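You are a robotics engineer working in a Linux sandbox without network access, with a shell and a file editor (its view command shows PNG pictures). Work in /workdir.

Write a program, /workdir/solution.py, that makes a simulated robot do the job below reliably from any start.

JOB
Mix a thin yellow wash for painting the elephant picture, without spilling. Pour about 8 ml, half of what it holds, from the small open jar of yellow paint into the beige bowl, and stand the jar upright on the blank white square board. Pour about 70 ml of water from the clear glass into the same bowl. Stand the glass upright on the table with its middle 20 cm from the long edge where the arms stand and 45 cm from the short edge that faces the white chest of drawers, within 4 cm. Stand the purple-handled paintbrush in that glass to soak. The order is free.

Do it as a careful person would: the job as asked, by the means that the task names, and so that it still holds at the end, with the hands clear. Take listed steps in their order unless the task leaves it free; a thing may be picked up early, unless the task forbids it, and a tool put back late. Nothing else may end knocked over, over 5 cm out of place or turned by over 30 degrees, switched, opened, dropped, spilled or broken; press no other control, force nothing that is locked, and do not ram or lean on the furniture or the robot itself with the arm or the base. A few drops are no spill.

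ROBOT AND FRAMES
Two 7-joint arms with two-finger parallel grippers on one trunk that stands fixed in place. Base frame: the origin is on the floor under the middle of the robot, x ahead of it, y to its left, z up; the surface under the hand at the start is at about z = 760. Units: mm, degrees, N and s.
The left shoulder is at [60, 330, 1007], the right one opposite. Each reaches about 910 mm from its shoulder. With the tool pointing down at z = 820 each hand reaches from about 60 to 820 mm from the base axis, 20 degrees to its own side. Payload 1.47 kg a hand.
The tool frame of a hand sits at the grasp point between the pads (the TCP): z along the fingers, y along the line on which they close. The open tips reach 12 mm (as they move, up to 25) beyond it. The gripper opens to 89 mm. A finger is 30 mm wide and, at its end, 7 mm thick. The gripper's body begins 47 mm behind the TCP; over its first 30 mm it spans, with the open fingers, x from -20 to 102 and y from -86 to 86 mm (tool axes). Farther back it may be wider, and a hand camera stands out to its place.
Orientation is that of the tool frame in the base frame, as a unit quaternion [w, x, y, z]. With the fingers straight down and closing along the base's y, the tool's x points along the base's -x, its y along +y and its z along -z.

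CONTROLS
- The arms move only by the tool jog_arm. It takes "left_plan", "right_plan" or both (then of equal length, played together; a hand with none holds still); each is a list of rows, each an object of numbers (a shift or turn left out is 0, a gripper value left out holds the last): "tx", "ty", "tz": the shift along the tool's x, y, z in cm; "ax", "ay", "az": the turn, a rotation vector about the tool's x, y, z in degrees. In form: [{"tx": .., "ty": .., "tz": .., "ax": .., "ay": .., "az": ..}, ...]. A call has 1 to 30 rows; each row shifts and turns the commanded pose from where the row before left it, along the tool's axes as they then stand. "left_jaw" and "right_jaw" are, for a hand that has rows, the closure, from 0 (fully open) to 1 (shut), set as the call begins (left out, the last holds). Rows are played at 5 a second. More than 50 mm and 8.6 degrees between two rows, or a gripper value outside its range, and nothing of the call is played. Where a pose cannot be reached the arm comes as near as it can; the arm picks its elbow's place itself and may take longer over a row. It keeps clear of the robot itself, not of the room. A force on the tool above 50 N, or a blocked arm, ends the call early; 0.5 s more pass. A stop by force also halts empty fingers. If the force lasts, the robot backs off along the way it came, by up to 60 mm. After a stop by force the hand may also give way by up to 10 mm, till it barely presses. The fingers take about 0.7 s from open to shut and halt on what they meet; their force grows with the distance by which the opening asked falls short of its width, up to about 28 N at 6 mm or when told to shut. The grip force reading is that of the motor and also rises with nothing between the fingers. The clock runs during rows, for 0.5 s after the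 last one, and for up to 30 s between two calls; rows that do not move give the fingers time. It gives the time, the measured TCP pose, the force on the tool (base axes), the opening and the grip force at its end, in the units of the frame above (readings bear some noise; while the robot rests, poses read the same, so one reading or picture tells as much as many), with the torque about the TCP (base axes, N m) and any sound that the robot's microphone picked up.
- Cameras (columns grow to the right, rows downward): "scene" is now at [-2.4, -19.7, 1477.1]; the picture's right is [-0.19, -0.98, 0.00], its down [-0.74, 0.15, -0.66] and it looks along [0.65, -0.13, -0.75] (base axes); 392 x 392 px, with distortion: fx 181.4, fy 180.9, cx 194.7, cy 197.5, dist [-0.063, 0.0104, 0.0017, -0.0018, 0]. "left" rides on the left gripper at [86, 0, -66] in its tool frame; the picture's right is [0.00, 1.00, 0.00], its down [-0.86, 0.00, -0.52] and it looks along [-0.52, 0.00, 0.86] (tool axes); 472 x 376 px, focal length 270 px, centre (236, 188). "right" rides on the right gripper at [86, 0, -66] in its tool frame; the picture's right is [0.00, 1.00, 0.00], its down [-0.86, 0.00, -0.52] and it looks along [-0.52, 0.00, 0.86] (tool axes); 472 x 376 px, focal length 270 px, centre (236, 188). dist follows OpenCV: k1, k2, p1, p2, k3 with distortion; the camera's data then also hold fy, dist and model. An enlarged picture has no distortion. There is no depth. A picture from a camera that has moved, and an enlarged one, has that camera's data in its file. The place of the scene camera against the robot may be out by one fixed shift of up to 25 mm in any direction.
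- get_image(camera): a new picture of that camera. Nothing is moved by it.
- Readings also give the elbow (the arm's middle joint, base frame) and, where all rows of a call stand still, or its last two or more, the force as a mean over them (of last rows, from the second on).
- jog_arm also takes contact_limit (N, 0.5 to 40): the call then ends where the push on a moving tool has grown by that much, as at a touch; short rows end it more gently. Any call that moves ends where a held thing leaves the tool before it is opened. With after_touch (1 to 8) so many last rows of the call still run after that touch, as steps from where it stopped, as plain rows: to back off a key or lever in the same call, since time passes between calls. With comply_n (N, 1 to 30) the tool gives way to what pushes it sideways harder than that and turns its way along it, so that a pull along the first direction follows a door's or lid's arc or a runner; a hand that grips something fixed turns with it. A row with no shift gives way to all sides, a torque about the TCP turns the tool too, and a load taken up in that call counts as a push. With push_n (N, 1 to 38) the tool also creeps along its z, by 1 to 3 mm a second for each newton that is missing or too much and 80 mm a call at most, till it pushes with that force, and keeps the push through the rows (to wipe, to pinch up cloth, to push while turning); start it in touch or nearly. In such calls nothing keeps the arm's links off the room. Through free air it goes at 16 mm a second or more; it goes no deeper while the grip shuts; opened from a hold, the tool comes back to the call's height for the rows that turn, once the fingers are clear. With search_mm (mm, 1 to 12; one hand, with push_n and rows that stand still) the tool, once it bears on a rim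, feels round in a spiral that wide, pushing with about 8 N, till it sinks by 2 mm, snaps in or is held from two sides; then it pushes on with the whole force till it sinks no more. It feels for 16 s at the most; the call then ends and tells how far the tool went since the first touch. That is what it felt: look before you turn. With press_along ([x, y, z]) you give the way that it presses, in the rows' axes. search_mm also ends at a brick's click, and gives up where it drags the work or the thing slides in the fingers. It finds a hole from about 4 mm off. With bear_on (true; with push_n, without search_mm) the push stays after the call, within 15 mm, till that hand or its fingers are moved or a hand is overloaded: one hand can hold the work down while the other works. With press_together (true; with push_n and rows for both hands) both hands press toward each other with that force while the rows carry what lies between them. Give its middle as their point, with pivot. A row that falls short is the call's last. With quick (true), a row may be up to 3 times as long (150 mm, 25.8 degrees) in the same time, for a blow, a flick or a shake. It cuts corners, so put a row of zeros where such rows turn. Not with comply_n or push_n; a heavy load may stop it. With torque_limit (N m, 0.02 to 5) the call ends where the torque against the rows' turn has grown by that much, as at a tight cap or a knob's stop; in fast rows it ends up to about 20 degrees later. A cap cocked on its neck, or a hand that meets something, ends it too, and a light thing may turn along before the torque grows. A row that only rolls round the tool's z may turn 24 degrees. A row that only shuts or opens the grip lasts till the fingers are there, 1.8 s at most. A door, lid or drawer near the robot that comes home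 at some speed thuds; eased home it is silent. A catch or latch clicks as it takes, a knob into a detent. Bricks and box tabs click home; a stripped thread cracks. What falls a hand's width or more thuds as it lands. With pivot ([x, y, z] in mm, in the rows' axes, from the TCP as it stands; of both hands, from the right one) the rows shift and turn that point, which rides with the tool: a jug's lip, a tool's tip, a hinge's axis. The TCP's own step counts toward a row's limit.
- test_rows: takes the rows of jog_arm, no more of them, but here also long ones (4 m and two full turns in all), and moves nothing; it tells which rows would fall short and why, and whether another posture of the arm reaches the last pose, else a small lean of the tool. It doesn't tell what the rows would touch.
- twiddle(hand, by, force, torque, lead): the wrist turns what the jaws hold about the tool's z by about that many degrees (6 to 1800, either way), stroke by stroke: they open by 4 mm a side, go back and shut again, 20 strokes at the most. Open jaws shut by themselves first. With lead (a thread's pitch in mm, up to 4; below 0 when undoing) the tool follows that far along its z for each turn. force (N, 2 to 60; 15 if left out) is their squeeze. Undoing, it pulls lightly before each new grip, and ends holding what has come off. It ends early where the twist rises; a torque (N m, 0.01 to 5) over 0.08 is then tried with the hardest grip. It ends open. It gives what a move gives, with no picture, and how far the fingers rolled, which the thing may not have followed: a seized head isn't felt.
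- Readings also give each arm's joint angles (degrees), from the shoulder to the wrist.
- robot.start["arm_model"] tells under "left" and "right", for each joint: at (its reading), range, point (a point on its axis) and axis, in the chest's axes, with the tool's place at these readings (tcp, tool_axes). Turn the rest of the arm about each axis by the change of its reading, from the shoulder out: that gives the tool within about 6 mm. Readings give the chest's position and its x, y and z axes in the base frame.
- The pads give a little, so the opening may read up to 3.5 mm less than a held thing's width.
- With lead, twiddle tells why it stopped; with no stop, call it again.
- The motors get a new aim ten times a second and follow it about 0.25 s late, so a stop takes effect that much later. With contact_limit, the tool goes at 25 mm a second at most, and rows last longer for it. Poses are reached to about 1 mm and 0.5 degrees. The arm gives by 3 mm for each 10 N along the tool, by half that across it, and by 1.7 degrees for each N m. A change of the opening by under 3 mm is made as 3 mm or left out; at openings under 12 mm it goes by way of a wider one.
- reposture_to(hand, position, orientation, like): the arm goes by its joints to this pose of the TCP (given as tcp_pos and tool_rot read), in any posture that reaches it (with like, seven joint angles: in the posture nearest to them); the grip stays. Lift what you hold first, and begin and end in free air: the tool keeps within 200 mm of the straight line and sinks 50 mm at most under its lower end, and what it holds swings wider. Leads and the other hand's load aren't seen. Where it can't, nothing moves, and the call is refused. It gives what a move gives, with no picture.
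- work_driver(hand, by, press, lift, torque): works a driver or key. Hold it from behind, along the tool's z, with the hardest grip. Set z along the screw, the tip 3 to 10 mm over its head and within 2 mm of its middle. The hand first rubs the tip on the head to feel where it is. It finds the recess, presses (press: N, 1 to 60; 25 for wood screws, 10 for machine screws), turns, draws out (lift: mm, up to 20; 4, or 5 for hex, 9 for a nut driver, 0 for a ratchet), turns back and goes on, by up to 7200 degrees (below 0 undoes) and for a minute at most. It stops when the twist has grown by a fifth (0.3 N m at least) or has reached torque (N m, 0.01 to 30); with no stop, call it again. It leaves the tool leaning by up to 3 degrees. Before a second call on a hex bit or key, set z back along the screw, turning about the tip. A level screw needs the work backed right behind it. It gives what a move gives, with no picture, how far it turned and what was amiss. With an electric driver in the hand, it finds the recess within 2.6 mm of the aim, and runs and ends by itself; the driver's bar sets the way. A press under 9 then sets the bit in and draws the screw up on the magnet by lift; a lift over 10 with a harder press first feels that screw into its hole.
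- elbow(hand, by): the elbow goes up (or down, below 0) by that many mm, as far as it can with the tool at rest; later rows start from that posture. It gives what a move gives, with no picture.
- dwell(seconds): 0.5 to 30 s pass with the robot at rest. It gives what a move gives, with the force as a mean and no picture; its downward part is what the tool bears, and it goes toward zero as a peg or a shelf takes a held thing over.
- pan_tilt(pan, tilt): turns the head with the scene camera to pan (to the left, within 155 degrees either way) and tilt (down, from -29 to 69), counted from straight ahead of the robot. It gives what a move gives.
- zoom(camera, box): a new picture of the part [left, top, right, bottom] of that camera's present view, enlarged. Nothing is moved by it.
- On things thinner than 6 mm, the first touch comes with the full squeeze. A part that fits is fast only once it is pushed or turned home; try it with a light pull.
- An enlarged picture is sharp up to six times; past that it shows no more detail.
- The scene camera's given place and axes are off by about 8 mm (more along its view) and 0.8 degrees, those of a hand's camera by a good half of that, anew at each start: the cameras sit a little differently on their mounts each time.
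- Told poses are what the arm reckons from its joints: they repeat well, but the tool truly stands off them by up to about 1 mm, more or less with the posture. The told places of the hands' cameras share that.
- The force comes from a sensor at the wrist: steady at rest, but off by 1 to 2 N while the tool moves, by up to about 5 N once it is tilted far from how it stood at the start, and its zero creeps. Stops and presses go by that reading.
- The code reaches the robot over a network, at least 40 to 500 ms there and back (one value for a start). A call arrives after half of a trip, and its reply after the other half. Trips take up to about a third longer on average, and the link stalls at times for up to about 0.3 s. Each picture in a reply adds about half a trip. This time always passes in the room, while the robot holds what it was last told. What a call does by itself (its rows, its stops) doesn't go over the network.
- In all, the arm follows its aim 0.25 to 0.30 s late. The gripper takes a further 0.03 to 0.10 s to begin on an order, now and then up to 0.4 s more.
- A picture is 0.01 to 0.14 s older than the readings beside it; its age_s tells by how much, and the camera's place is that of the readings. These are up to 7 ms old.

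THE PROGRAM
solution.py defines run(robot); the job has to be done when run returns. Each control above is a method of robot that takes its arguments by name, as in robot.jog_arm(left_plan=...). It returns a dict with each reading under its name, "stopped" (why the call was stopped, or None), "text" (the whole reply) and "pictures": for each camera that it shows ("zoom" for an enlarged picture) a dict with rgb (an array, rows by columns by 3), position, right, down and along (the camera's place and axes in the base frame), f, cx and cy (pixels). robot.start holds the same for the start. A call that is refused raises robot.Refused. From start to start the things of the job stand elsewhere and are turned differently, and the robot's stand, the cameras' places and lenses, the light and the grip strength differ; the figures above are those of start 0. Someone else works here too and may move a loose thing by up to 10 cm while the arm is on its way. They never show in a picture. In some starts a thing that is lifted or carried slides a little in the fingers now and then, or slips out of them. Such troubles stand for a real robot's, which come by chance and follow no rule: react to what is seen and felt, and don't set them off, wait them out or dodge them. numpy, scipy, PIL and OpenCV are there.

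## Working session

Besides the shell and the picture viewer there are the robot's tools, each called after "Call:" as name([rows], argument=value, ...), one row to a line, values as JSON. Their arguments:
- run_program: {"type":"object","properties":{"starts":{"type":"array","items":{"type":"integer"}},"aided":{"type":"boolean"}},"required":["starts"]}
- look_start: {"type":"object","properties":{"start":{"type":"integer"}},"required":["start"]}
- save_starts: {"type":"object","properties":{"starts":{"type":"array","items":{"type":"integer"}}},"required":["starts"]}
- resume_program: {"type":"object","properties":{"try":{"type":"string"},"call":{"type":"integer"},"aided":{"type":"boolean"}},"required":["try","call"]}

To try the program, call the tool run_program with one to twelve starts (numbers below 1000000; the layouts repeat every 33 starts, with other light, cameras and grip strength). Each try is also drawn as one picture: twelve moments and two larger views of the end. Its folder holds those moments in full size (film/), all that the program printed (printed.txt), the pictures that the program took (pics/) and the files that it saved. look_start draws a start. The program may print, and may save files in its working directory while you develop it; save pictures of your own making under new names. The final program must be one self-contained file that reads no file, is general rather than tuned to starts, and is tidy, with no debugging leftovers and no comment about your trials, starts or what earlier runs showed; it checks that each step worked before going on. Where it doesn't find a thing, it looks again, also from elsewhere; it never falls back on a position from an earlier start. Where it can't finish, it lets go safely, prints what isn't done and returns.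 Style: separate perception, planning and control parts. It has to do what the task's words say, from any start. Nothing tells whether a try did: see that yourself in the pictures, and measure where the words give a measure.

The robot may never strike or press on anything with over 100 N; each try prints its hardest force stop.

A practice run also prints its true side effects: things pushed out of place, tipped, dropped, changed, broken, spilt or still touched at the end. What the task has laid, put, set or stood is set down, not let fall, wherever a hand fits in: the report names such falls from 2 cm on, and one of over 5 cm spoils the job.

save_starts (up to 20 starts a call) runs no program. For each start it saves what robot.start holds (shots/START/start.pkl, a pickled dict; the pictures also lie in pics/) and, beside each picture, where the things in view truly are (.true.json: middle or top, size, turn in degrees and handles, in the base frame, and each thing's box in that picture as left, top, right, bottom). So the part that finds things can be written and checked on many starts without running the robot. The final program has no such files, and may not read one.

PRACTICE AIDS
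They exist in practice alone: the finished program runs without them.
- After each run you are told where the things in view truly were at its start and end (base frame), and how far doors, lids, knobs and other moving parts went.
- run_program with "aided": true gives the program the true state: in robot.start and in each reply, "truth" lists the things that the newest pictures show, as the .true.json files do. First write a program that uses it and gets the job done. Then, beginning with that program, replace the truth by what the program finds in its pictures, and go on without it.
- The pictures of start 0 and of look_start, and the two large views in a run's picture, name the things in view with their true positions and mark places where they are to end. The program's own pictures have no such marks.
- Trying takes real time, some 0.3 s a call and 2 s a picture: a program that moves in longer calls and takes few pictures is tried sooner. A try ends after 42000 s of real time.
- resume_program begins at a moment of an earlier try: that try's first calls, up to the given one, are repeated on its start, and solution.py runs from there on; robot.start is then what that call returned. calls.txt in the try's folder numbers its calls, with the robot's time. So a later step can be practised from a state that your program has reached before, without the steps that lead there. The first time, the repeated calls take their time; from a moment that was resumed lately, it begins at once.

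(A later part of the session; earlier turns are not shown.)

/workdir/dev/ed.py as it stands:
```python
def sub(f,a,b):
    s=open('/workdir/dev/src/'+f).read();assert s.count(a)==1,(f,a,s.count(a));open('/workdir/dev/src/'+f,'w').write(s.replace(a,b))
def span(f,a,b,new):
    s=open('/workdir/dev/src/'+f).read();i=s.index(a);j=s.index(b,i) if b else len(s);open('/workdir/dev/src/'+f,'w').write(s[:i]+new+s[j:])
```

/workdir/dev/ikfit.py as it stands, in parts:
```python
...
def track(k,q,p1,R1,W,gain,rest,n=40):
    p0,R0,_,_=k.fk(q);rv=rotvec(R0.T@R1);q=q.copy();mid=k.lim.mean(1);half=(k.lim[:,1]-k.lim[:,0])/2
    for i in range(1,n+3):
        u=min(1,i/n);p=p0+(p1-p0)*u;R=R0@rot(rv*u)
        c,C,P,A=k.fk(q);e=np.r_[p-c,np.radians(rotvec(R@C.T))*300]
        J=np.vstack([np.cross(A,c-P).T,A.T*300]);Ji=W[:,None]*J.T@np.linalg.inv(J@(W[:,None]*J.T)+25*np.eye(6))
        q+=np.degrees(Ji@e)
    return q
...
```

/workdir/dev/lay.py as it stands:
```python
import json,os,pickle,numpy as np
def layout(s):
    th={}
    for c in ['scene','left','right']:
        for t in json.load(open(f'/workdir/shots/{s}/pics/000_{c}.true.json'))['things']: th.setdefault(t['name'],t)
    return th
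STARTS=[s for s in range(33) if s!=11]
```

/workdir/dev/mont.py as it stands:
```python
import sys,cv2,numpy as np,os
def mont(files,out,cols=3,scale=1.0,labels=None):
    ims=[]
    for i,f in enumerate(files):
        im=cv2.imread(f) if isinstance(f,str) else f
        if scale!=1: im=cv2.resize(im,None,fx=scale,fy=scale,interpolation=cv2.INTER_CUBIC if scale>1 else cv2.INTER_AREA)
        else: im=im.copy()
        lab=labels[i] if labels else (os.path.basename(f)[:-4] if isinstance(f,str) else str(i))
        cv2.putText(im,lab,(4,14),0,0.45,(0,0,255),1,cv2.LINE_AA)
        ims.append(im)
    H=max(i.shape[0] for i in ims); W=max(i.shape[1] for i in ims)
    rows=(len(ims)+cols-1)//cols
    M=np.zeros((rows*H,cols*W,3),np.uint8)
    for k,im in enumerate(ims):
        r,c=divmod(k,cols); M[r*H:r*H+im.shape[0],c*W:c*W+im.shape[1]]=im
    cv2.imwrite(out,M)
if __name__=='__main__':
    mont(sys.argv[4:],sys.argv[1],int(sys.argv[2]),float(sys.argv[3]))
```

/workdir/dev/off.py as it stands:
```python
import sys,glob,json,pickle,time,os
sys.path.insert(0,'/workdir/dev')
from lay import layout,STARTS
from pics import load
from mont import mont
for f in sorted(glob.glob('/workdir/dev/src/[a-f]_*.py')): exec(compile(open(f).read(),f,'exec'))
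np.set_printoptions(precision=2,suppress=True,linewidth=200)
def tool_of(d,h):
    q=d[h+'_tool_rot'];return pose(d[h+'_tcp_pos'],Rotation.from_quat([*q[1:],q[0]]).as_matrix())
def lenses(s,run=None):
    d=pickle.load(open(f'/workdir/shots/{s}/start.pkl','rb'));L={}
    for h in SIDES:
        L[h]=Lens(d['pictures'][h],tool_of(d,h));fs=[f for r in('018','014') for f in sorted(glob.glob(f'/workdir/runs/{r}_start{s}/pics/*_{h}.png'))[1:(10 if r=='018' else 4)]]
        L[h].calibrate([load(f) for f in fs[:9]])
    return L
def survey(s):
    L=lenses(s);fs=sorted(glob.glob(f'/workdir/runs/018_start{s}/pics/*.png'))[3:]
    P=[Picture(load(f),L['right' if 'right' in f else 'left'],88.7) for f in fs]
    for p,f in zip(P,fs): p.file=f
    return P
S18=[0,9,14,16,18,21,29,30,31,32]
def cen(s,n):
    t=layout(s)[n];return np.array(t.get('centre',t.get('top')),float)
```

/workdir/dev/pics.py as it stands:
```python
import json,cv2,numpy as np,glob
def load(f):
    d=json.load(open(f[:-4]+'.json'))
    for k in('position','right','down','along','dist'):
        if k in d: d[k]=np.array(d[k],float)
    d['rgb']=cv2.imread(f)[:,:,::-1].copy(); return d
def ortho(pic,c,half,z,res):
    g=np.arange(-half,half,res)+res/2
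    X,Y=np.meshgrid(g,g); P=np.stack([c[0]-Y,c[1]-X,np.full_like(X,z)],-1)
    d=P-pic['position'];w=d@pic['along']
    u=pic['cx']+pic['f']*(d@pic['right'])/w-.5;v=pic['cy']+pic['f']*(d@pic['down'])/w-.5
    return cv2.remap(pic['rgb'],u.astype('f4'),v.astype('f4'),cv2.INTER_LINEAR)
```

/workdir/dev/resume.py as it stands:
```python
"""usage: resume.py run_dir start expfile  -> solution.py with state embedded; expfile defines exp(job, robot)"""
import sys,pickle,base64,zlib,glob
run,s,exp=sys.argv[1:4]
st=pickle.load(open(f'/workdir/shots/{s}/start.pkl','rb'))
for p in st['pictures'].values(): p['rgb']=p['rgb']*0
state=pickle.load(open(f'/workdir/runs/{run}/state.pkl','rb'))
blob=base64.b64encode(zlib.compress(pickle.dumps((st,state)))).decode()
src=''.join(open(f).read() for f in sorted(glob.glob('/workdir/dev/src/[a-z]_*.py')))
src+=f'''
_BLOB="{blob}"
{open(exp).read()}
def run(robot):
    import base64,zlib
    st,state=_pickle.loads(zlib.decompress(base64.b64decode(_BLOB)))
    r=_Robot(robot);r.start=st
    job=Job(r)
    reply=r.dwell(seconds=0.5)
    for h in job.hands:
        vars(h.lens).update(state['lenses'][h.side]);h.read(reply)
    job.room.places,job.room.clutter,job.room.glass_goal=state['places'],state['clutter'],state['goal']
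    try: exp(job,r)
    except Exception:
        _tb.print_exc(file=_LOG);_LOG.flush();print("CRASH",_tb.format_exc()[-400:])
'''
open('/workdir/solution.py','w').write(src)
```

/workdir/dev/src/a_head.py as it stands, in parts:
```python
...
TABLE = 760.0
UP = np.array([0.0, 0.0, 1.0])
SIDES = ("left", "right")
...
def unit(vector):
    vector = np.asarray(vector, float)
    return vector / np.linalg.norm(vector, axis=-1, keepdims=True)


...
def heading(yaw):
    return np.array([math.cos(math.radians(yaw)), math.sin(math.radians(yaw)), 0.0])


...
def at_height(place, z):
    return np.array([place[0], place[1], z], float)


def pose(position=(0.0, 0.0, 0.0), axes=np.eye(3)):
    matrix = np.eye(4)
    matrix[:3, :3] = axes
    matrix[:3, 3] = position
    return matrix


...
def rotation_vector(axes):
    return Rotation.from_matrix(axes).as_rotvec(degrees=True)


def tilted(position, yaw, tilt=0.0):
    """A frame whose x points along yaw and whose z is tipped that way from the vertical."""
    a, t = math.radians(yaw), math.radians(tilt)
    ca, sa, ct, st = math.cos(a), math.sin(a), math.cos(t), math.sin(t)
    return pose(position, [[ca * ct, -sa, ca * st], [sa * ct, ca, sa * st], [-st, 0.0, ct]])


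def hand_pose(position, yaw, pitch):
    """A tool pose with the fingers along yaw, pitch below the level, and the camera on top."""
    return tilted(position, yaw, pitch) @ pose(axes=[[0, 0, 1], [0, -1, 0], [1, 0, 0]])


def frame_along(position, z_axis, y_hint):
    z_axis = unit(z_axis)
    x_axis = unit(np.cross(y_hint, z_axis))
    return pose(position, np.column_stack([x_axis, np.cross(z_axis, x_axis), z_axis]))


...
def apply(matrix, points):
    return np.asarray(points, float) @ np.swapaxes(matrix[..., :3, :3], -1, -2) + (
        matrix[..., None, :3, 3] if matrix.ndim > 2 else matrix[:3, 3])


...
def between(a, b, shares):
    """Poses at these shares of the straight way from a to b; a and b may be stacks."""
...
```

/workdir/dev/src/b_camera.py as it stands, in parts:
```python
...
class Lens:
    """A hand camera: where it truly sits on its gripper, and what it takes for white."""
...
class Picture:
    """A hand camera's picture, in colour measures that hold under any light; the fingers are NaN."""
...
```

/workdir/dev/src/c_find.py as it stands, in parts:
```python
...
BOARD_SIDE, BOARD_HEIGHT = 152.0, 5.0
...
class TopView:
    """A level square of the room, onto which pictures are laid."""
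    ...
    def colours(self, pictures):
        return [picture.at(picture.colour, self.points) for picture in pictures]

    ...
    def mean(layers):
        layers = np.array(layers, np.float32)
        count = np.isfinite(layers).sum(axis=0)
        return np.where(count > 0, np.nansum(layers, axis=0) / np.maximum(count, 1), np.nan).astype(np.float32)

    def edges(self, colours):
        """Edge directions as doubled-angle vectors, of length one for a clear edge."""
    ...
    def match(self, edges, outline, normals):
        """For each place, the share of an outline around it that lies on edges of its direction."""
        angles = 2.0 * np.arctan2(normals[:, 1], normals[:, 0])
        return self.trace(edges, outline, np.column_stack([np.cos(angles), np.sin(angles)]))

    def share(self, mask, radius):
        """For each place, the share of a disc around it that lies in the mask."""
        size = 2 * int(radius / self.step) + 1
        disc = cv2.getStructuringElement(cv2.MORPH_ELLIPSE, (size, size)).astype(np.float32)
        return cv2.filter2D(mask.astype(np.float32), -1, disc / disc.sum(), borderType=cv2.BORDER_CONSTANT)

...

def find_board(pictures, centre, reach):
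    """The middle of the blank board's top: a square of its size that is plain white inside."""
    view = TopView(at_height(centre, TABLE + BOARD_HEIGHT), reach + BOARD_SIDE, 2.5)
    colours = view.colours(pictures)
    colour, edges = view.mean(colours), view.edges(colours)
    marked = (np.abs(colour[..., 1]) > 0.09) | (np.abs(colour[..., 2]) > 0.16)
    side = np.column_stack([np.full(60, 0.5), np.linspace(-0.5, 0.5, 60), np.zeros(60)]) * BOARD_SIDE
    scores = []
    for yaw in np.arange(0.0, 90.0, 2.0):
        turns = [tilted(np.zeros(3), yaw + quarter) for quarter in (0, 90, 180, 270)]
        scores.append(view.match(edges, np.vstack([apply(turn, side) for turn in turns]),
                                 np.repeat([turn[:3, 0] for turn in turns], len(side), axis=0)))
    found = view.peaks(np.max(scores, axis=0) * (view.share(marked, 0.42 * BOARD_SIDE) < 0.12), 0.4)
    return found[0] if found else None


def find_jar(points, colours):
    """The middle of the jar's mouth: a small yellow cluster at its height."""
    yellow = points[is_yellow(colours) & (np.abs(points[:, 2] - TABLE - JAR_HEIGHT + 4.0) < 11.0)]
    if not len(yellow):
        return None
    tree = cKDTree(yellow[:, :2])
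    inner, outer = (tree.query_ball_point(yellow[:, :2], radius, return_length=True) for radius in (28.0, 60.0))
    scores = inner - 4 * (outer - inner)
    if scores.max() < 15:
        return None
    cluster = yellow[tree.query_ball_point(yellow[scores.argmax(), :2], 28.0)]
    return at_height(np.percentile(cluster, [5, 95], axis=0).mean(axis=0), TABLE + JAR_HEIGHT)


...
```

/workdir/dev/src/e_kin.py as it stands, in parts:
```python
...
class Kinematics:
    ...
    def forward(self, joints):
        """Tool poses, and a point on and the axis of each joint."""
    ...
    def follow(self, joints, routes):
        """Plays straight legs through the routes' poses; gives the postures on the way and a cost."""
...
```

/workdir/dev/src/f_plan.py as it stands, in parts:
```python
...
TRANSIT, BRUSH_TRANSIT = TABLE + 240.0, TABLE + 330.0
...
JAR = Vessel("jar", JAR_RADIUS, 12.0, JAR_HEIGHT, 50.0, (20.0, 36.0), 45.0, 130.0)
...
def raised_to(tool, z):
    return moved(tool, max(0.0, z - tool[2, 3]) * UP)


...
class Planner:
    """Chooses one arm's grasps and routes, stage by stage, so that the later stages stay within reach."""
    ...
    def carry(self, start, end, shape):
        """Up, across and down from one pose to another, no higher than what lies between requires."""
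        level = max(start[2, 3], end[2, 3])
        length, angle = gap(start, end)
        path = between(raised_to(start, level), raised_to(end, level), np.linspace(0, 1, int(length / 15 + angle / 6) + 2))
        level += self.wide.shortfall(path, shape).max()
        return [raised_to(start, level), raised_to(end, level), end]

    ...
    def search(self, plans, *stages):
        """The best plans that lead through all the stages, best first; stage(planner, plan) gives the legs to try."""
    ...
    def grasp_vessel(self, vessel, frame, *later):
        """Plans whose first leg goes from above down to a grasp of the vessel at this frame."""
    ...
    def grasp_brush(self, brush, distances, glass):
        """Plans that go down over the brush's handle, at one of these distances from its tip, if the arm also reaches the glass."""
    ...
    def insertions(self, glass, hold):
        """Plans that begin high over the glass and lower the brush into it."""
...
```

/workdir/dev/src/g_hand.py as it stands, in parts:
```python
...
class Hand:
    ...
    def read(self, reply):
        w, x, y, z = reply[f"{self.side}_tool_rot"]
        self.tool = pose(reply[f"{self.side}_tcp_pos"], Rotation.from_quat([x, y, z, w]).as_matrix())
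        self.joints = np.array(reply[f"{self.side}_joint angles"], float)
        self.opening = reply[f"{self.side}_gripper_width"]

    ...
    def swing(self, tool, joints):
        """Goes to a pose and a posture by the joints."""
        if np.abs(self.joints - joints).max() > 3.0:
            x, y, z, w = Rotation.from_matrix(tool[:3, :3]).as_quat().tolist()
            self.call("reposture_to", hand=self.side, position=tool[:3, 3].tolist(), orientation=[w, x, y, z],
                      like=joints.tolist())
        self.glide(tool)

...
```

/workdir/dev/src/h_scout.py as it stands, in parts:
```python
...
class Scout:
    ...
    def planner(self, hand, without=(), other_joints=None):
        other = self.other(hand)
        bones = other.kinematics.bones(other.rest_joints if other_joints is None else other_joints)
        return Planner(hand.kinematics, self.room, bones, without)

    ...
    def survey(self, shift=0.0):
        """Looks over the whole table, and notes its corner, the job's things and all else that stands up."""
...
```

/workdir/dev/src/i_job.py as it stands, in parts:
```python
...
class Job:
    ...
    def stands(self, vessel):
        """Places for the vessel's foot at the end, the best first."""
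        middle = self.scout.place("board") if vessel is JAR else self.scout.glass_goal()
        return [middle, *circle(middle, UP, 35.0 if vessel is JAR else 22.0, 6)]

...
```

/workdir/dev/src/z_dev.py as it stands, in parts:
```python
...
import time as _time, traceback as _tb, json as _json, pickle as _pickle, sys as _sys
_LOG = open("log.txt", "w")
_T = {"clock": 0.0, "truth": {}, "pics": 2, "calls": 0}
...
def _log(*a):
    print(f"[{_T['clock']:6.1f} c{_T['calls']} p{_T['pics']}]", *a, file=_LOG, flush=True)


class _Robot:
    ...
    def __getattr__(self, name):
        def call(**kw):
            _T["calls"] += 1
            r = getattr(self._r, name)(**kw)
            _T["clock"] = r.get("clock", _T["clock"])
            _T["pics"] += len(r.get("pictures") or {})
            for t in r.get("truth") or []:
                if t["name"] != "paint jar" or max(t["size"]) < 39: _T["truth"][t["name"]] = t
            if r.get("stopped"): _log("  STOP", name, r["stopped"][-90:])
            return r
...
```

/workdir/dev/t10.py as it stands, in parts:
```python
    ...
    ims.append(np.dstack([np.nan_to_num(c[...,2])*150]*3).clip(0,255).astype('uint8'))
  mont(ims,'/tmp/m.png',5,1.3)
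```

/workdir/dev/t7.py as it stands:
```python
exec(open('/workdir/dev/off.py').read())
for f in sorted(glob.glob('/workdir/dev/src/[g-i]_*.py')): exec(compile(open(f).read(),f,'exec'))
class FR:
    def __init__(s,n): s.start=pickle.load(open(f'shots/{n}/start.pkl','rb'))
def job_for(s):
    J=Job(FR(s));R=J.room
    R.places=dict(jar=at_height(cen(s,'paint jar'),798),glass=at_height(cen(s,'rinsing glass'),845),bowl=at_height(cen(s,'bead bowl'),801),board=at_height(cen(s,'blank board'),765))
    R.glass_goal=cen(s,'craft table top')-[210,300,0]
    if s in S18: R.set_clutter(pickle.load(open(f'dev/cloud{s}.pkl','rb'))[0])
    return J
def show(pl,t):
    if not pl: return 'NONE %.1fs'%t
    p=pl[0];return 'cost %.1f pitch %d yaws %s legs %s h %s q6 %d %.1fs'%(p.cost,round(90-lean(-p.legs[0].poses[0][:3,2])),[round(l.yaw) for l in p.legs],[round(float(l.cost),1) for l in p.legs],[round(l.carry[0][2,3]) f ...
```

```bash
cd /workdir; python3 - <<'EOF'
exec(open('dev/ed.py').read())
sub('z_dev.py','''if t["name"] != "paint jar" or max(t["size"]) < 39: _T["truth"][t["name"]] = t''','''if t["name"] != "paint jar" or t is [u for u in r["truth"] if u["name"] == "paint jar"][0] and (
                        "paint jar" not in _T["truth"] or t["size"] == _T["truth"]["paint jar"]["size"]): _T["truth"][t["name"]] = t''')
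EOF
sed -n '/^\[ 196.4/,/^\[ 209.3 c107 p41\] water/p' runs/021_start100/log.txt | cut -c1-190; grep -E "board" runs/021_start100/log.txt | sed -n '8,30p' | cut -c1-170; sed -n '76,80p' runs/021_start42/calls.txt; ls runs/021_start42/; python3 -c "
import json,glob
for f in sorted(glob.glob('/workdir/runs/021_start42/pics/*.true.json'))[3:9:5]:
  print([(t['centre'],t['size']) for t in json.load(open(f))['things'] if t['name']=='paint jar'])"
```

```text
[ 196.4 c101 p39] set_down (left, jar) -> None  | true [321.0, 284.0, 784.0] tilt 0
[ 207.8 c105 p40] measure_jar (Picture, [320.5 283.  803. ], 45.00) -> [322.1 286.6 797.4] 
[ 207.8 c105 p40] measure (left, jar, [320.5 283.  803. ], 45.00) -> [322.1 286.1 803. ]z[0.0, 0.0, 1.0]  | true [321.0, 284.0, 784.0] tilt 0
[ 207.8 c105 p40] locate (jar) -> [322.1 286.1 803. ]z[0.0, 0.0, 1.0]  | true [321.0, 284.0, 784.0] tilt 0
[ 209.3 c107 p41] measure (left, board, [318.5 281.  765. ], 120.00) -> [321.5 284.  765. ]z[0.0, 0.0, 1.0]  | true [319.0, 281.0, 762.0] tilt 0
[ 209.3 c107 p41] locate (board) -> [321.5 284.  765. ]z[0.0, 0.0, 1.0]  | true [319.0, 281.0, 762.0] tilt 0
[ 209.3 c107 p41] paint_is_done () -> True 
[ 209.3 c107 p41] water_is_done () -> False 
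[ 963.5 c521 p180] look_ahead (right, board) -> True  | true [320.0, 281.0, 762.0] tilt 0
[1109.8 c602 p210] measure (right, board, [ 555.5 -227.   765. ], 120.00) -> [ 558.5 -226.5  765. ]z[0.0, 0.0, 1.0]  | true [320.0, 281.0, 762.0] tilt 0
[1109.8 c602 p210] locate (board) -> [ 558.5 -226.5  765. ]z[0.0, 0.0, 1.0]  | true [320.0, 281.0, 762.0] tilt 0
[1165.7 c620 p213] measure (right, board, [ 558.5 -226.5  765. ], 125.00) -> None  | true [320.0, 282.0, 762.0] tilt 0
[1168.5 c622 p214] measure (right, board, [ 558.5 -226.5  765. ], 125.00) -> [ 754. -226.  765.]z[0.0, 0.0, 1.0]  | true [320.0, 282.0, 762.0] tilt 0
[1171.3 c623 p214] look_ahead (right, board) -> False  | true [320.0, 282.0, 762.0] tilt 0
[1177.8 c627 p215] measure (right, board, [ 754. -226.  765.], 125.00) -> None  | true [320.0, 282.0, 762.0] tilt 0
[1180.6 c629 p216] measure (right, board, [ 754. -226.  765.], 125.00) -> None  | true [320.0, 282.0, 762.0] tilt 0
[1180.6 c629 p216] look_ahead (right, board) RAISED Trouble('the board is no longer where it was')
[1180.6 c629 p216] set_down (right, jar) RAISED Trouble('the board is no longer where it was')
[1316.0 c708 p246] measure (right, board, [ 555.5 -227.   765. ], 120.00) -> [ 558.5 -224.   765. ]z[0.0, 0.0, 1.0]  | true [320.0, 282.0, 762.0] tilt 0
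[1316.0 c708 p246] locate (board) -> [ 558.5 -224.   765. ]z[0.0, 0.0, 1.0]  | true [320.0, 282.0, 762.0] tilt 0
[1372.8 c727 p249] measure (right, board, [ 558.5 -224.   765. ], 125.00) -> None  | true [320.0, 282.0, 762.0] tilt 0
[1375.6 c729 p250] measure (right, board, [ 558.5 -224.   765. ], 125.00) -> None  | true [320.0, 282.0, 762.0] tilt 0
[1375.6 c729 p250] look_ahead (right, board) RAISED Trouble('the board is no longer where it was')
[1375.6 c729 p250] set_down (right, jar) RAISED Trouble('the board is no longer where it was')
76 110.3 s jog_arm
77 115.7 s jog_arm
78 121.8 s jog_arm
79 122.7 s jog_arm
80 125.3 s jog_arm
calls.txt
film
film.png
log.txt
pics
printed.txt
solution.py
state.pkl
```

```bash
cd /workdir; cat > dev/rl.py <<'EOF'
exec(open('/workdir/dev/off.py').read())
import re
def state(run):
    st=pickle.load(open(f'/workdir/runs/{run}/state.pkl','rb'));L={}
    for h in SIDES:
        L[h]=Lens.__new__(Lens);vars(L[h]).update(st['lenses'][h])
    return st,L
def files(run): return sorted(glob.glob(f'/workdir/runs/{run}/pics/*.png'),key=lambda f:int(os.path.basename(f).split('_')[0]))[3:]
def pic(run,p,side=None,w=88.7):
    """p = the log's p-number of the picture"""
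    f=files(run)[p-3];side=side or ('left' if 'left' in os.path.basename(f) else 'right')
    P=Picture(load(f),state(run)[1][side],w);P.file=f;return P
def show_colour(c):
    l,r,y=(np.nan_to_num(c[...,i]) for i in range(3));g=l+y/3-r/2
    return (np.exp(np.dstack([l-2*y/3,g,g+r]))-12).clip(0,255).astype('uint8')
EOF
cat > dev/t13.py <<'EOF'
exec(open('/workdir/dev/rl.py').read())
run='021_start100';print(len(files(run)))
P=[pic(run,p) for p in range(217,244,3)];print([os.path.basename(p.file) for p in P])
v=TopView(np.array([620,0,765.]),560,2.5);cs=v.colours(P);c=v.mean(cs);e=v.edges(cs)
mont([show_colour(c)[::-1,::-1],(np.dstack([np.linalg.norm(e,axis=2)]*3)*255).astype('uint8')[::-1,::-1].copy()],'/tmp/m.png',2,1.5)
EOF
python3 dev/t13.py
```

```text
279
['702_left.png', '709_left.png', '715_left.png', '723_right.png', '729_right.png', '735_right.png', '741_right.png', '748_right.png', '754_right.png']
```

View /tmp/m.png

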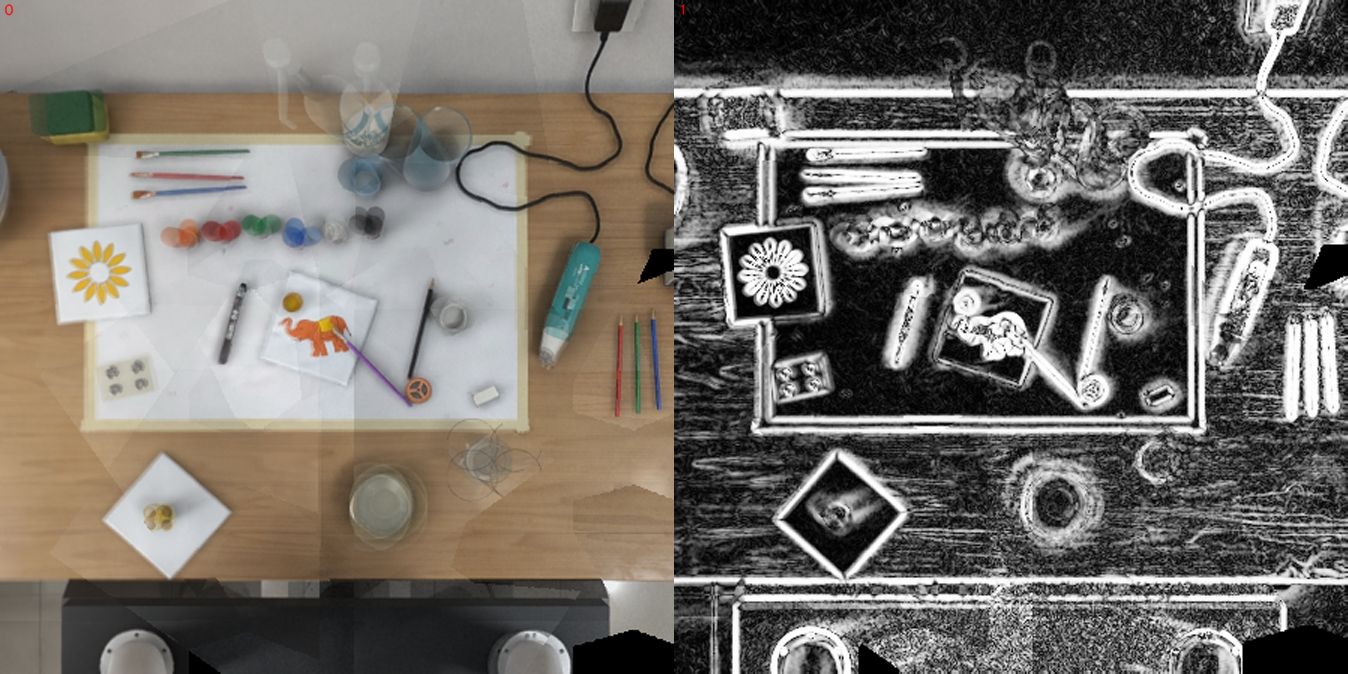

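```bash
cd /workdir; cat > dev/t14.py <<'EOF'
exec(open('/workdir/dev/rl.py').read());exec(open('/workdir/dev/t7.py').read().split('\n',1)[1])
np.set_printoptions(precision=0)
for s,run in((1,'021_start100'),(31,'021_start64')):
    J=job_for(s);R=J.room;st,L=state(run);R.clutter=st['clutter'];g=R.places['glass']=at_height(R.glass_goal,845);R.places['jar']=at_height(R.places['board'],803)
    b=layout(s).get('flat paintbrush');al=-heading(b['yaw']);brush=frame_along(at_height(b['centre'],763)-94.5*al,al,np.cross(UP,al))
    h=J.hands[0];pl=J.scout.planner(h,('brush',));p=pl.grasp_brush(brush,[135.,125.],g)[0]
    tr,_=h.kinematics.follow(p.track[-1:],np.array([[raised_to(p.tool,BRUSH_TRANSIT)]]));q0=tr[0,-1];print('from',q0)
    for q in pl.insertions(g,p.hold)[:5]:
        T=h.kinematics.forward(np.linspace(q0,q.track[0],30))[0][:,:3,3];d=unit(T[-1]-T[0]);dev=np.linalg.norm(np.cross(T-T[0],d),axis=1).max()
        print('  to',q.track[0],'yaw %.0f cost %.1f dev %.0f sink %.0f'%(q.legs[0].yaw,q.cost,dev,T[0,2]-T[:,2].min()))
print(h.kinematics.low,h.kinematics.high)
J=job_for(9);R=J.room;st,L=state('021_start42');R.clutter=st['clutter'];h=J.hands[0];pl=J.scout.planner(h,('jar',))
stg=[partial(Planner.pours,vessel=JAR,bowl=R.places['bowl']),partial(Planner.set_downs,vessel=JAR,places=J.stands(JAR))]
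for hh in J.hands:
  for p in J.scout.planner(hh,('jar',)).grasp_vessel(JAR,pose(R.places['jar']),*stg)[:1]:
    print(hh.side,show([p],0));T=hh.kinematics.forward(p.track)[0]
    for q,t in list(zip(p.track,T))[:60:4]: print(q,t[:3,3])
EOF
python3 dev/t14.py
```

```text
from [ 41.  44.  -0.  32.   0. 104. -94.]
  to [ 48.  31.   0.  74.  61.  67. -93.] yaw -120 cost 0.1 dev 15 sink 15
  to [ 53.  23.   0.  87.  64.  43. -85.] yaw -100 cost 0.1 dev 11 sink 5
  to [ 45.  47.   0.  47.  58.  92. -95.] yaw -140 cost 0.1 dev 26 sink 26
  to [ 25.  34.  35.  75.  41.  57. -86.] yaw -120 cost 0.2 dev 30 sink 22
  to [ 30.  23.  35.  93. -75.  27.  74.] yaw -40 cost 0.2 dev 93 sink 11
from [ 35.  14. -36.  82.   8.  87. 173.]
  to [ 41.  31.   0.  73.  60.  73. -96.] yaw -120 cost 0.1 dev 64 sink 27
  to [ 46.  22.   0.  88.  64.  50. -89.] yaw -100 cost 0.1 dev 64 sink 18
  to [ 28.  21.  35.  93. -77.  42.  85.] yaw -20 cost 0.1 dev 92 sink 33
  to [ 18.  34.  35.  74.  41.  64. -89.] yaw -120 cost 0.2 dev 87 sink 60
  to [ 19.  25.  35.  89.  48.  41. -83.] yaw -100 cost 0.2 dev 82 sink 44
[-175. -116. -175.   -3. -175.  -95. -175.] [175. 118. 175. 181. 175. 178. 175.]
left cost 8.1 pitch 50 yaws [-18, 65, 65] legs [1.1, 1.3, 0.0] h [840, 876, 862] q6 19 0.0s
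[  3.  58.  35.  47. -39.  42.  15.] [ 854.   72. 1000.]
[  1.  59.  32.  56. -42.  33.  19.] [851.  73. 931.]
[  2.  65.  27.  59. -46.  23.  24.] [846.  74. 840.]
[  2.  66.  27.  59. -46.  22.  25.] [846.  74. 830.]
[  1.  63.  28.  60. -45.  24.  24.] [846.  74. 858.]
[  4.  54.  22.  71. -49.  23.  39.] [812.  58. 876.]
[ 16.  42.  11.  86. -57.  23.  67.] [743.  26. 876.]
[ 27.  35.   7.  94. -61.  32.  87.] [674.  -6. 876.]
[ 36.  31.   7.  98. -59.  44. 101.] [605. -38. 876.]
[ 44.  31.   9.  97. -55.  58. 112.] [536. -70. 876.]
[ 52.  34.  11.  92. -49.  71. 122.] [ 467. -102.  876.]
[ 59.  39.  12.  83. -43.  84. 131.] [ 398. -134.  876.]
[ 66.  46.  13.  69. -37.  96. 141.] [ 329. -166.  876.]
[ 71.  54.  13.  55. -32. 106. 148.] [ 277. -190.  871.]
[ 66.  45.  14.  74. -32.  97. 150.] [ 298. -147.  858.]
right cost 15.1 pitch 35 yaws [27, 104, 124] legs [4.4, 0.8, 0.0] h [840, 862, 874] q6 0 0.0s
[27. 71.  0. 27.  0. 27. -0.] [ 854.   72. 1000.]
[27. 70.  0. 41.  0. 14. -0.] [851.  70. 931.]
[27. 79.  0. 39.  0.  7. -0.] [847.  68. 840.]
[27. 81.  0. 37.  0.  7. -0.] [847.  68. 828.]
[27. 77.  0. 40.  0.  7. -0.] [847.  68. 848.]
[ 19.  63.  12.  67.  -3.  -4. -10.] [813.  49. 862.]
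[ -4.  54.  34.  94. -14. -11. -22.] [744.  11. 862.]
[-27.  54.  52. 111. -27.  -9. -30.] [675. -27. 862.]
[-48.  60.  66. 124. -36.   0. -39.] [607. -65. 862.]
[-66.  68.  75. 134. -40.  14. -50.] [ 538. -104.  862.]
[-81.  75.  81. 141. -39.  30. -62.] [ 470. -142.  862.]
[-94.  79.  84. 147. -36.  47. -73.] [ 401. -180.  862.]
[-99.  80.  85. 149. -35.  55. -78.] [ 367. -199.  860.]
[-85.  77.  81. 155. -41.  37. -67.] [ 344. -106.  852.]
[-76.  63.  88. 155. -44.  32. -53.] [338. -81. 848.]
```

```bash
cd /workdir; grep -n "RAISED" runs/021_start100/log.txt | head -1 | cut -c1-80; grep -n "" runs/021_start100/calls.txt | sed -n '166,174p'; python3 - <<'EOF'
exec(open('dev/ed.py').read())
sub('z_dev.py','''            r = getattr(self._r, name)(**kw)
''','''            try: r = getattr(self._r, name)(**kw)
            except self.Refused as e:
                _log("  REFUSED", name, {k: np.round(v, 2).tolist() if k != "hand" else v for k, v in kw.items() if "plan" not in k}, e)
                _T["calls"] -= 1
                raise
            side = kw.get("hand") or ("left" if "left_plan" in kw else "right" if "right_plan" in kw else None)
            if side and "left_tcp_pos" in r:
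                print(_T["calls"], r["clock"], name, side, r[side + "_tcp_pos"], np.round(r[side + "_joint angles"]), r[side + "_gripper_width"], r[side + "_force"],
                      r["text"].split("\\n")[0][:200] if "short" in r["text"] else "", file=_MOV, flush=True)
''')
sub('z_dev.py','_LOG = open("log.txt", "w")','_LOG, _MOV = open("log.txt", "w"), open("moves.txt", "w")')
EOF
cat > dev/x2.py <<'EOF'
def exp(job,robot):
    hand=job.hands[0];print(hand.joints,job.hands[1].joints,hand.tool[:3,3],job.hands[1].tool[:3,3])
    goal=hand_pose((277,-190,876),65,50)
    rows=[]
    P=between(hand.tool,goal,np.linspace(0,1,12))
    for a,b in zip(P[:-1],P[1:]):
        st=np.linalg.inv(a)@b;rows.append(dict(zip(("tx","ty","tz","ax","ay","az"),map(float,[*st[:3,3]/10,*rotation_vector(st[:3,:3])]))))
    print(robot.test_rows(left_plan=rows)['text'][:900])
    print(robot.jog_arm(left_plan=rows)['text'][:1200])
EOF
python3 dev/resume.py 021_start42 9 dev/x2.py
```

```text
66:[ 337.8 c158 p51] stand_brush (left) RAISED Trouble('the left arm refused a m
166:166 363.0 s reposture_to
167:167 367.7 s reposture_to
168:168 367.9 s get_image
169:169 369.6 s jog_arm
170:170 369.8 s get_image
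171:171 371.6 s jog_arm
172:172 371.8 s get_image
173:173 374.0 s reposture_to
174:174 374.2 s get_image
```

Call:
resume_program(try="021_start42", call=78, aided=true)

```text
start 42: the program ran to its end; ended at 126 s after 3 calls; force stops 0; side effects: yellow jar is still touched; picture: runs/022_start42/film.png
truly, at the start (base frame, mm): paint jar middle [854.0, 72.0, 779.0], turned 97.0 degrees; bead bowl middle [335.0, -68.0, 781.0], turned 97.0 degrees; blank board middle [411.0, 164.0, 762.0], turned 156.0 degrees; rinsing glass middle [764.0, -238.0, 803.0], turned -121.0 degrees; craft table top top [620.0, 50.0, 760.0], turned -90.0 degrees; flat paintbrush middle [568.0, -54.0, 767.0], turned 45.0 degrees; eraser middle [520.0, -250.0, 766.0], turned -65.0 degrees; tape roll middle [530.0, -137.0, 763.0], turned 96.0 degrees; marker cap middle [593.0, 185.0, 766.0], turned 75.0 degrees; mixing cup middle [650.0, -195.0, 776.0], turned -90.0 degrees; elephant picture middle [631.0, 29.0, 762.0], turned -107.0 degrees; dryer switch middle [676.0, -385.0, 810.0], slid to -0.0 (shut 0.0, open 16.0); pencil middle [634.0, -142.0, 763.0], turned -14.0 degrees; marker pen middle [644.0, 172.0, 766.0], turned 75.0 degrees; stick-on mirror middle [541.0, 325.0, 762.0], turned -90.0 degrees; paint jar lid middle [672.0, 73.0, 770.0], turned -90.0 degrees
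truly, at the end (base frame, mm): paint jar middle [280.0, -184.0, 860.0], turned 180.0 degrees; bead bowl middle [335.0, -68.0, 781.0], turned 97.0 degrees; blank board middle [411.0, 164.0, 762.0], turned 156.0 degrees; rinsing glass middle [764.0, -238.0, 803.0], turned -121.0 degrees; craft table top top [620.0, 50.0, 760.0], turned -90.0 degrees; flat paintbrush middle [568.0, -54.0, 767.0], turned 45.0 degrees; eraser middle [520.0, -250.0, 766.0], turned -65.0 degrees; tape roll middle [530.0, -137.0, 763.0], turned 96.0 degrees; pencil middle [634.0, -142.0, 763.0], turned -14.0 degrees; mixing cup middle [650.0, -195.0, 776.0], turned -90.0 degrees; crumpled paper middle [529.0, -640.0, 783.0], turned -90.0 degrees; colouring pencil middle [571.0, -473.0, 763.0], turned -2.0 degrees; elephant picture middle [631.0, 29.0, 762.0], turned -107.0 degrees; colouring pencil middle [577.0, -504.0, 763.0], turned 1.0 degrees; colouring pencil middle [583.0, -534.0, 763.0], turned 4.0 degrees
truly, parts that move: dryer switch slides from 0 (shut) to 16 (open) mm: -0 at the start, -0 to -0 on the way, -0 at the end; glue pump slides from 0 (shut) to 13 (open) mm: -0 at the start, -0 to -0 on the way, -0 at the end; shavings drawer slides from 0 (shut) to 52 (open) mm: -0 at the start, -0 to -0 on the way, -0 at the end
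[ 56.5  61.6  49.3  52.2 -57.9 117.7 156.1] [-59.2 -39.5  -2.1 135.1  25.6  71.  -66.9] [ 279.2 -188.7  882.7] [ 300.6 -579.8 1110.3]
every row is in reach
clock: 126.3
left_tcp_pos: [277.3, -189.8, 877.4]
left_tool_rot: [-0.185, 0.792, 0.506, 0.288]
left_force: [0.5, -0.3, 0.0]
left_wrist_torque: [0.01, 0.07, 0.06]
left_gripper_width: 31.6
left_grip_force: 28.2
left_joint angles: [51.9, 71.4, 72.4, 50.3, -77.2, 127.2, 160.1]
left_elbow: [194.9, 77.0, 1085.0]
right_tcp_pos: [300.6, -579.7, 1110.3]
right_tool_rot: [0.0, 0.967, 0.004, 0.255]
right_force: [0.3, 0.1, 0.1]
right_wrist_torque: [-0.02, 0.06, -0.04]
right_gripper_width: 88.8
right_grip_force: 0.0
right_joint angles: [-59.2, -39.5, -2.1, 135.1, 25.6, 71.0, -66.9]
right_elbow: [-15.9, -206.1, 1265.8]
left joints allow a turn about the tool's z of: [130.0, -10.0]
chest position: [-0.2, -0.0, 1007.1]
chest axes: [[1.0, 0.0, 0.0], [0.0, 1.0, 0.0], [0.0, 0.0, 1.0]]
head pan, tilt: [-19.9, 57.0]
```

```bash
cd /workdir; cat > dev/x2.py <<'EOF'
def exp(job,robot):
    hand,other=job.hands;print(hand.joints,other.joints,hand.tool[:3,3],other.tool[:3,3])
    glass=job.room.places['glass'];hold=hand_pose((0,0,0),0,0)
    brush=frame_along(at_height((635,13),763),-heading(45),np.cross(UP,-heading(45)))
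    hold=np.linalg.inv(brush)@hand_pose(at_height(apply(brush,(0,0,135)),785),-135,90)
    plans=job.scout.planner(hand).insertions(glass,hold)
    for k,plan in enumerate(plans[:6]):
        tool=plan.legs[0].carry[0]
        rows=[]
        P=between(hand.tool,tool,np.linspace(0,1,25))
        for a,b in zip(P[:-1],P[1:]):
            st=np.linalg.inv(a)@b;rows.append(dict(zip(("tx","ty","tz","ax","ay","az"),map(float,[*st[:3,3]/10,*rotation_vector(st[:3,:3])]))))
        print(k,plan.legs[0].yaw,tool[:3,3],plan.track[0],robot.test_rows(left_plan=rows)['text'][:300])
        try:
            hand.swing(tool,plan.track[0]);print('ok',hand.joints)
        except Trouble as e: print(e)
EOF
python3 dev/resume.py 021_start100 1 dev/x2.py;  python3 - <<'EOF'
exec(open('/workdir/dev/t7.py').read())
J=job_for(1)
for h in J.hands:
  for q in ([60,-5,0,110,0,70,0],[60,-10,0,100,0,80,0],[70,-5,0,95,0,90,0],[50,0,0,90,0,80,0]):
    q=np.array([q],float)*([-1,1,1,1,1,1,1] if h.side=='left' else [-1,1,1,1,1,1,1]);T,P,_=h.kinematics.forward(q);print(h.side,q,T[0,:3,3],T[0,:3,2],P[0,3],P[0,5])
EOF
```

```text
left [[-60.  -5.   0. 110.   0.  70.   0.]] [ 297.38  741.43 1050.5 ] [ 0.04  0.08 -1.  ] [  73.33  353.33 1303.58] [ 248.83  657.19 1289.74]
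left [[-60. -10.   0. 100.   0.  80.   0.]] [ 290.46  729.45 1152.38] [ 0.09  0.15 -0.98] [  60.36  330.86 1304.78] [ 231.67  627.47 1382.23]
left [[-70.  -5.   0.  95.   0.  90.   0.]] [ 212.23  748.6  1134.23] [-0.  0. -1.] [  69.11  355.3  1303.58] [ 186.32  677.15 1381.03]
left [[-50.   0.   0.  90.   0.  80.   0.]] [ 389.52  722.94 1147.72] [ 0.11  0.13 -0.98] [  93.7   370.37 1300.12] [ 313.91  632.72 1377.57]
right [[-60.  -5.   0. 110.   0.  70.   0.]] [ 297.14 -741.06 1050.58] [ 0.04 -0.08 -1.  ] [  73.21 -352.96 1303.54] [ 248.52 -656.96 1289.87]
right [[-60. -10.   0. 100.   0.  80.   0.]] [ 290.21 -729.05 1152.45] [ 0.09 -0.15 -0.98] [  60.25 -330.49 1304.75] [ 231.35 -627.2  1382.36]
right [[-70.  -5.   0.  95.   0.  90.   0.]] [ 211.99 -748.16 1134.31] [ 0. -0. -1.] [  68.99 -354.93 1303.54] [ 185.97 -676.84 1381.16]
right [[-50.   0.   0.  90.   0.  80.   0.]] [ 389.24 -722.57 1147.79] [ 0.11 -0.13 -0.98] [  93.57 -370.   1300.09] [ 313.59 -632.49 1377.7 ]
```

Call:
resume_program(try="021_start100", call=158, aided=true)

```text
start 100: the program ran to its end; ended at 361 s after 14 calls; force stops 0; side effects: flat brush is still touched; picture: runs/023_start100/film.png
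truly, at the start (base frame, mm): paint jar middle [715.0, 292.0, 779.0], turned -172.0 degrees; bead bowl middle [341.0, -81.0, 781.0], turned -98.0 degrees; blank board middle [319.0, 281.0, 762.0], turned -131.0 degrees; rinsing glass middle [792.0, -256.0, 803.0], turned 151.0 degrees; craft table top top [620.0, 50.0, 760.0], turned -90.0 degrees; flat paintbrush middle [568.0, -54.0, 767.0], turned 45.0 degrees; eraser middle [520.0, -250.0, 766.0], turned -65.0 degrees; tape roll middle [530.0, -137.0, 763.0], turned 96.0 degrees; mixing cup middle [650.0, -195.0, 776.0], turned -90.0 degrees; pencil middle [634.0, -142.0, 763.0], turned -14.0 degrees; marker cap middle [542.0, 734.0, 766.0], turned 85.0 degrees; dryer switch middle [676.0, -385.0, 810.0], slid to -0.0 (shut 0.0, open 16.0); marker cap middle [532.0, 760.0, 766.0], turned 92.0 degrees; stick-on mirror middle [532.0, 369.0, 762.0], turned -90.0 degrees; craft dryer middle [669.0, -383.0, 783.0], turned 160.0 degrees; colouring pencil middle [571.0, -473.0, 763.0], turned -2.0 degrees
truly, at the end (base frame, mm): paint jar middle [321.0, 284.0, 784.0], turned 118.0 degrees; bead bowl middle [341.0, -81.0, 781.0], turned -98.0 degrees; blank board middle [319.0, 281.0, 762.0], turned -131.0 degrees; rinsing glass middle [412.0, -246.0, 803.0], turned -164.0 degrees; craft table top top [620.0, 50.0, 760.0], turned -90.0 degrees; flat paintbrush middle [377.0, -277.0, 1046.0], turned 40.0 degrees; eraser middle [520.0, -250.0, 766.0], turned -65.0 degrees; tape roll middle [530.0, -137.0, 763.0], turned 96.0 degrees; crumpled paper middle [529.0, -640.0, 783.0], turned -90.0 degrees; colouring pencil middle [571.0, -473.0, 763.0], turned -2.0 degrees; mixing cup middle [650.0, -195.0, 776.0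], turned -90.0 degrees; pencil middle [634.0, -142.0, 763.0], turned -14.0 degrees; colouring pencil middle [577.0, -504.0, 763.0], turned 1.0 degrees; colouring pencil middle [583.0, -534.0, 763.0], turned 4.0 degrees; craft dryer middle [669.0, -383.0, 783.0], turned 160.0 degrees
truly, parts that move: dryer switch slides from 0 (shut) to 16 (open) mm: -0 at the start, -0 to -0 on the way, -0 at the end; glue pump slides from 0 (shut) to 13 (open) mm: -0 at the start, -0 to -0 on the way, -0 at the end; shavings drawer slides from 0 (shut) to 52 (open) mm: -0 at the start, -0 to -0 on the way, -0 at the end
[ 39.3  33.4   2.4  65.3  -1.4  81.2 -93.3] [-59.5 -39.7  -2.2 135.4  26.3  70.9 -67. ] [ 538.7  -82.3 1000.4] [ 299.8 -580.4 1109.9]
0 -119.99999999999999 [ 386.8 -291.9 1090. ] [ 48.   30.4   0.   73.8  60.9  67.4 -93.1] every row is in reach
ok [ 46.   30.3   3.   74.1  59.4  66.4 -92.4]
1 -100.0 [ 404.  -298.2 1090. ] [ 53.   22.4   0.   87.3  63.9  43.7 -85.5] every row is in reach
ok [ 51.3  22.3   2.1  87.6  63.3  43.1 -85.2]
2 -140.0 [ 372.7 -280.1 1090. ] [ 44.9  46.5   0.   47.1  57.7  92.4 -95.7] every row is in reach
ok [ 43.2  45.8   4.3  48.1  54.5  90.6 -95.3]
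3 -119.99999999999999 [ 386.8 -291.9 1090. ] [ 24.9  34.   35.   75.4  41.3  57.8 -86.2] every row is in reach
ok [ 25.3  33.8  34.1  75.5  42.1  58.1 -86.4]
4 -40.0 [ 453.7 -280.1 1090. ] [ 29.1  23.   35.   93.2 -75.2  26.2  73.8] every row is in reach
ok [ 30.   22.7  33.7  93.3 -74.6  25.7  73.7]
5 -140.0 [ 372.7 -280.1 1090. ] [ 29.9  49.4  35.   49.1  32.2  83.9 -89.1] every row is in reach
ok [ 29.1  49.3  36.6  49.9  31.   83.  -88.9]
```

```bash
cd /workdir
python3 - <<'EOF'
exec(open('dev/ed.py').read())
span('c_find.py','def find_board','def find_jar','''def find_board(pictures, centre, reach):
    """The middle of the blank board's top: a square of its size, seen on three sides at least, and plain white inside."""
    view = TopView(at_height(centre, TABLE + BOARD_HEIGHT), reach + BOARD_SIDE, 2.5)
    colours = view.colours(pictures)
    marks = [np.maximum(np.abs(colour[..., 1]) / 0.09, np.abs(colour[..., 2]) / 0.16) for colour in colours]
    plain = view.share(np.fmin.reduce(marks) > 1.0, 0.42 * BOARD_SIDE) < 0.16
    edges, scores = view.edges(colours), []
    side = np.column_stack([np.full(60, 0.5), np.linspace(-0.5, 0.5, 60), np.zeros(60)]) * BOARD_SIDE
    for yaw in np.arange(0.0, 90.0, 2.5):
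        turns = [tilted(np.zeros(3), yaw + quarter) for quarter in (0, 90, 180, 270)]
        sides = np.sort([view.match(edges, apply(turn, side), np.tile(turn[:3, 0], (len(side), 1))) for turn in turns], axis=0)
        scores.append(np.average(sides, axis=0, weights=(2.0, 6.0, 1.0, 1.0)))
    found = view.peaks(np.max(scores, axis=0) * plain, BOARD_LEAST)
    return found[0] if found else None


''')
EOF
cat > dev/t15.py <<'EOF'
exec(open('/workdir/dev/rl.py').read())
BOARD_LEAST=0.2
old=TopView.peaks
def peaks(self,scores,least,count=1):
    global last
    P=old(self,scores,least,3);last=[(p[:2].round().tolist(),round(float(scores[(self.points==p).all(-1)][0]),2)) for p in P];return P
TopView.peaks=peaks
for run in ('019_start0','021_start64','021_start51','021_start100'):
    s=int(run.split('start')[1])%33;print(run,cen(s,'blank board'));prev=None
    for l in open(f'runs/{run}/log.txt'):
        m=re.search(r'p(\d+)\] measure \((\w+), board, \[(.*?)\], ([\d.]+)',l)
        if m:
            find_board([pic(run,int(m[1]),m[2],31 if m[4]=='125.00' else 88.7)],np.array(m[3].split(),float),float(m[4]));print('  ',m[1],m[4],last)
    for a in (3,217) if s==1 else (3,):
        t=time.time();find_board([pic(run,p) for p in range(a,a+27,3)],(620,0),600);print('  survey',last,round(time.time()-t,1))
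for s in S18:
    find_board(survey(s)[1:19:3],(620,0),600);print(s,cen(s,'blank board'),last)
EOF
python3 dev/t15.py
```

```text
019_start0 [431. 263. 762.]
   39 125.00 [([434.0, 268.0], 0.6), ([501.0, 236.0], 0.28), ([558.0, 134.0], 0.21)]
  survey [([428.0, 263.0], 0.77), ([776.0, 338.0], 0.33), ([1108.0, -412.0], 0.31)] 4.6
021_start64 [393. 403. 762.]
   39 125.00 [([394.0, 401.0], 0.77), ([218.0, 398.0], 0.29)]
   41 120.00 [([394.0, 406.0], 0.94)]
   56 120.00 [([394.0, 404.0], 0.94)]
  survey [([396.0, 406.0], 0.92), ([608.0, 370.0], 0.42), ([610.0, -174.0], 0.31)] 4.7
021_start51 [423. 343. 762.]
   39 125.00 [([424.0, 341.0], 0.72), ([446.0, 298.0], 0.2)]
   41 120.00 [([424.0, 344.0], 0.93), ([612.0, 342.0], 0.21)]
   56 120.00 [([422.0, 344.0], 0.92), ([612.0, 342.0], 0.21)]
  survey [([423.0, 343.0], 0.92), ([608.0, -227.0], 0.34), ([673.0, -220.0], 0.28)] 5.0
021_start100 [319. 281. 762.]
   39 125.00 [([318.0, 281.0], 0.76)]
   41 120.00 [([322.0, 284.0], 0.94), ([99.0, 466.0], 0.3)]
   177 120.00 [([564.0, -219.0], 0.35), ([624.0, -219.0], 0.32), ([608.0, -54.0], 0.28)]
   180 125.00 [([562.0, -226.0], 0.35), ([622.0, -221.0], 0.33)]
   210 120.00 [([561.0, -219.0], 0.37), ([624.0, -219.0], 0.31), ([611.0, -54.0], 0.28)]
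   213 125.00 [([622.0, -221.0], 0.34), ([549.0, -214.0], 0.26), ([604.0, -61.0], 0.23)]
   214 125.00 [([756.0, -238.0], 0.32), ([609.0, -208.0], 0.29), ([546.0, -201.0], 0.28)]
   215 125.00 [([780.0, -226.0], 0.27), ([642.0, -138.0], 0.23), ([747.0, -226.0], 0.21)]
   216 125.00 [([607.0, -148.0], 0.29), ([707.0, -16.0], 0.27), ([652.0, -113.0], 0.26)]
   246 120.00 [([564.0, -219.0], 0.37), ([624.0, -219.0], 0.3), ([608.0, -56.0], 0.27)]
   249 125.00 [([562.0, -221.0], 0.29), ([619.0, -224.0], 0.27), ([579.0, -171.0], 0.21)]
   250 125.00 [([749.0, -224.0], 0.29), ([602.0, -208.0], 0.28), ([544.0, -194.0], 0.27)]
  survey [([320.0, 283.0], 0.9), ([558.0, -227.0], 0.32), ([1103.0, -502.0], 0.28)] 4.5
  survey [([320.0, 283.0], 0.91), ([558.0, -227.0], 0.34), ([1106.0, -507.0], 0.28)] 4.4
0 [431. 263. 762.] [([428.0, 266.0], 0.81), ([776.0, 336.0], 0.33), ([558.0, -127.0], 0.31)]
9 [411. 164. 762.] [([413.0, 163.0], 0.78), ([140.0, 536.0], 0.45), ([926.0, -247.0], 0.34)]
14 [448. 310. 762.] [([446.0, 310.0], 0.87), ([606.0, -177.0], 0.32), ([673.0, -167.0], 0.32)]
16 [417. 319. 762.] [([418.0, 318.0], 0.8), ([103.0, 386.0], 0.65), ([136.0, 536.0], 0.4)]
18 [423. 343. 762.] [([426.0, 343.0], 0.91), ([90.0, 470.0], 0.28), ([940.0, -292.0], 0.28)]
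21 [455.  34. 762.] [([458.0, 33.0], 0.81), ([423.0, 38.0], 0.34), ([673.0, -317.0], 0.31)]
29 [333. 325. 762.] [([333.0, 326.0], 0.92), ([136.0, 536.0], 0.51), ([296.0, 316.0], 0.4)]
30 [410. 481. 762.] [([413.0, 480.0], 0.95), ([243.0, 506.0], 0.34), ([236.0, 656.0], 0.33)]
31 [393. 403. 762.] [([393.0, 400.0], 0.92), ([608.0, 368.0], 0.48), ([670.0, -170.0], 0.32)]
32 [360. 228. 762.] [([363.0, 230.0], 0.93), ([133.0, 536.0], 0.51), ([133.0, 580.0], 0.34)]
```

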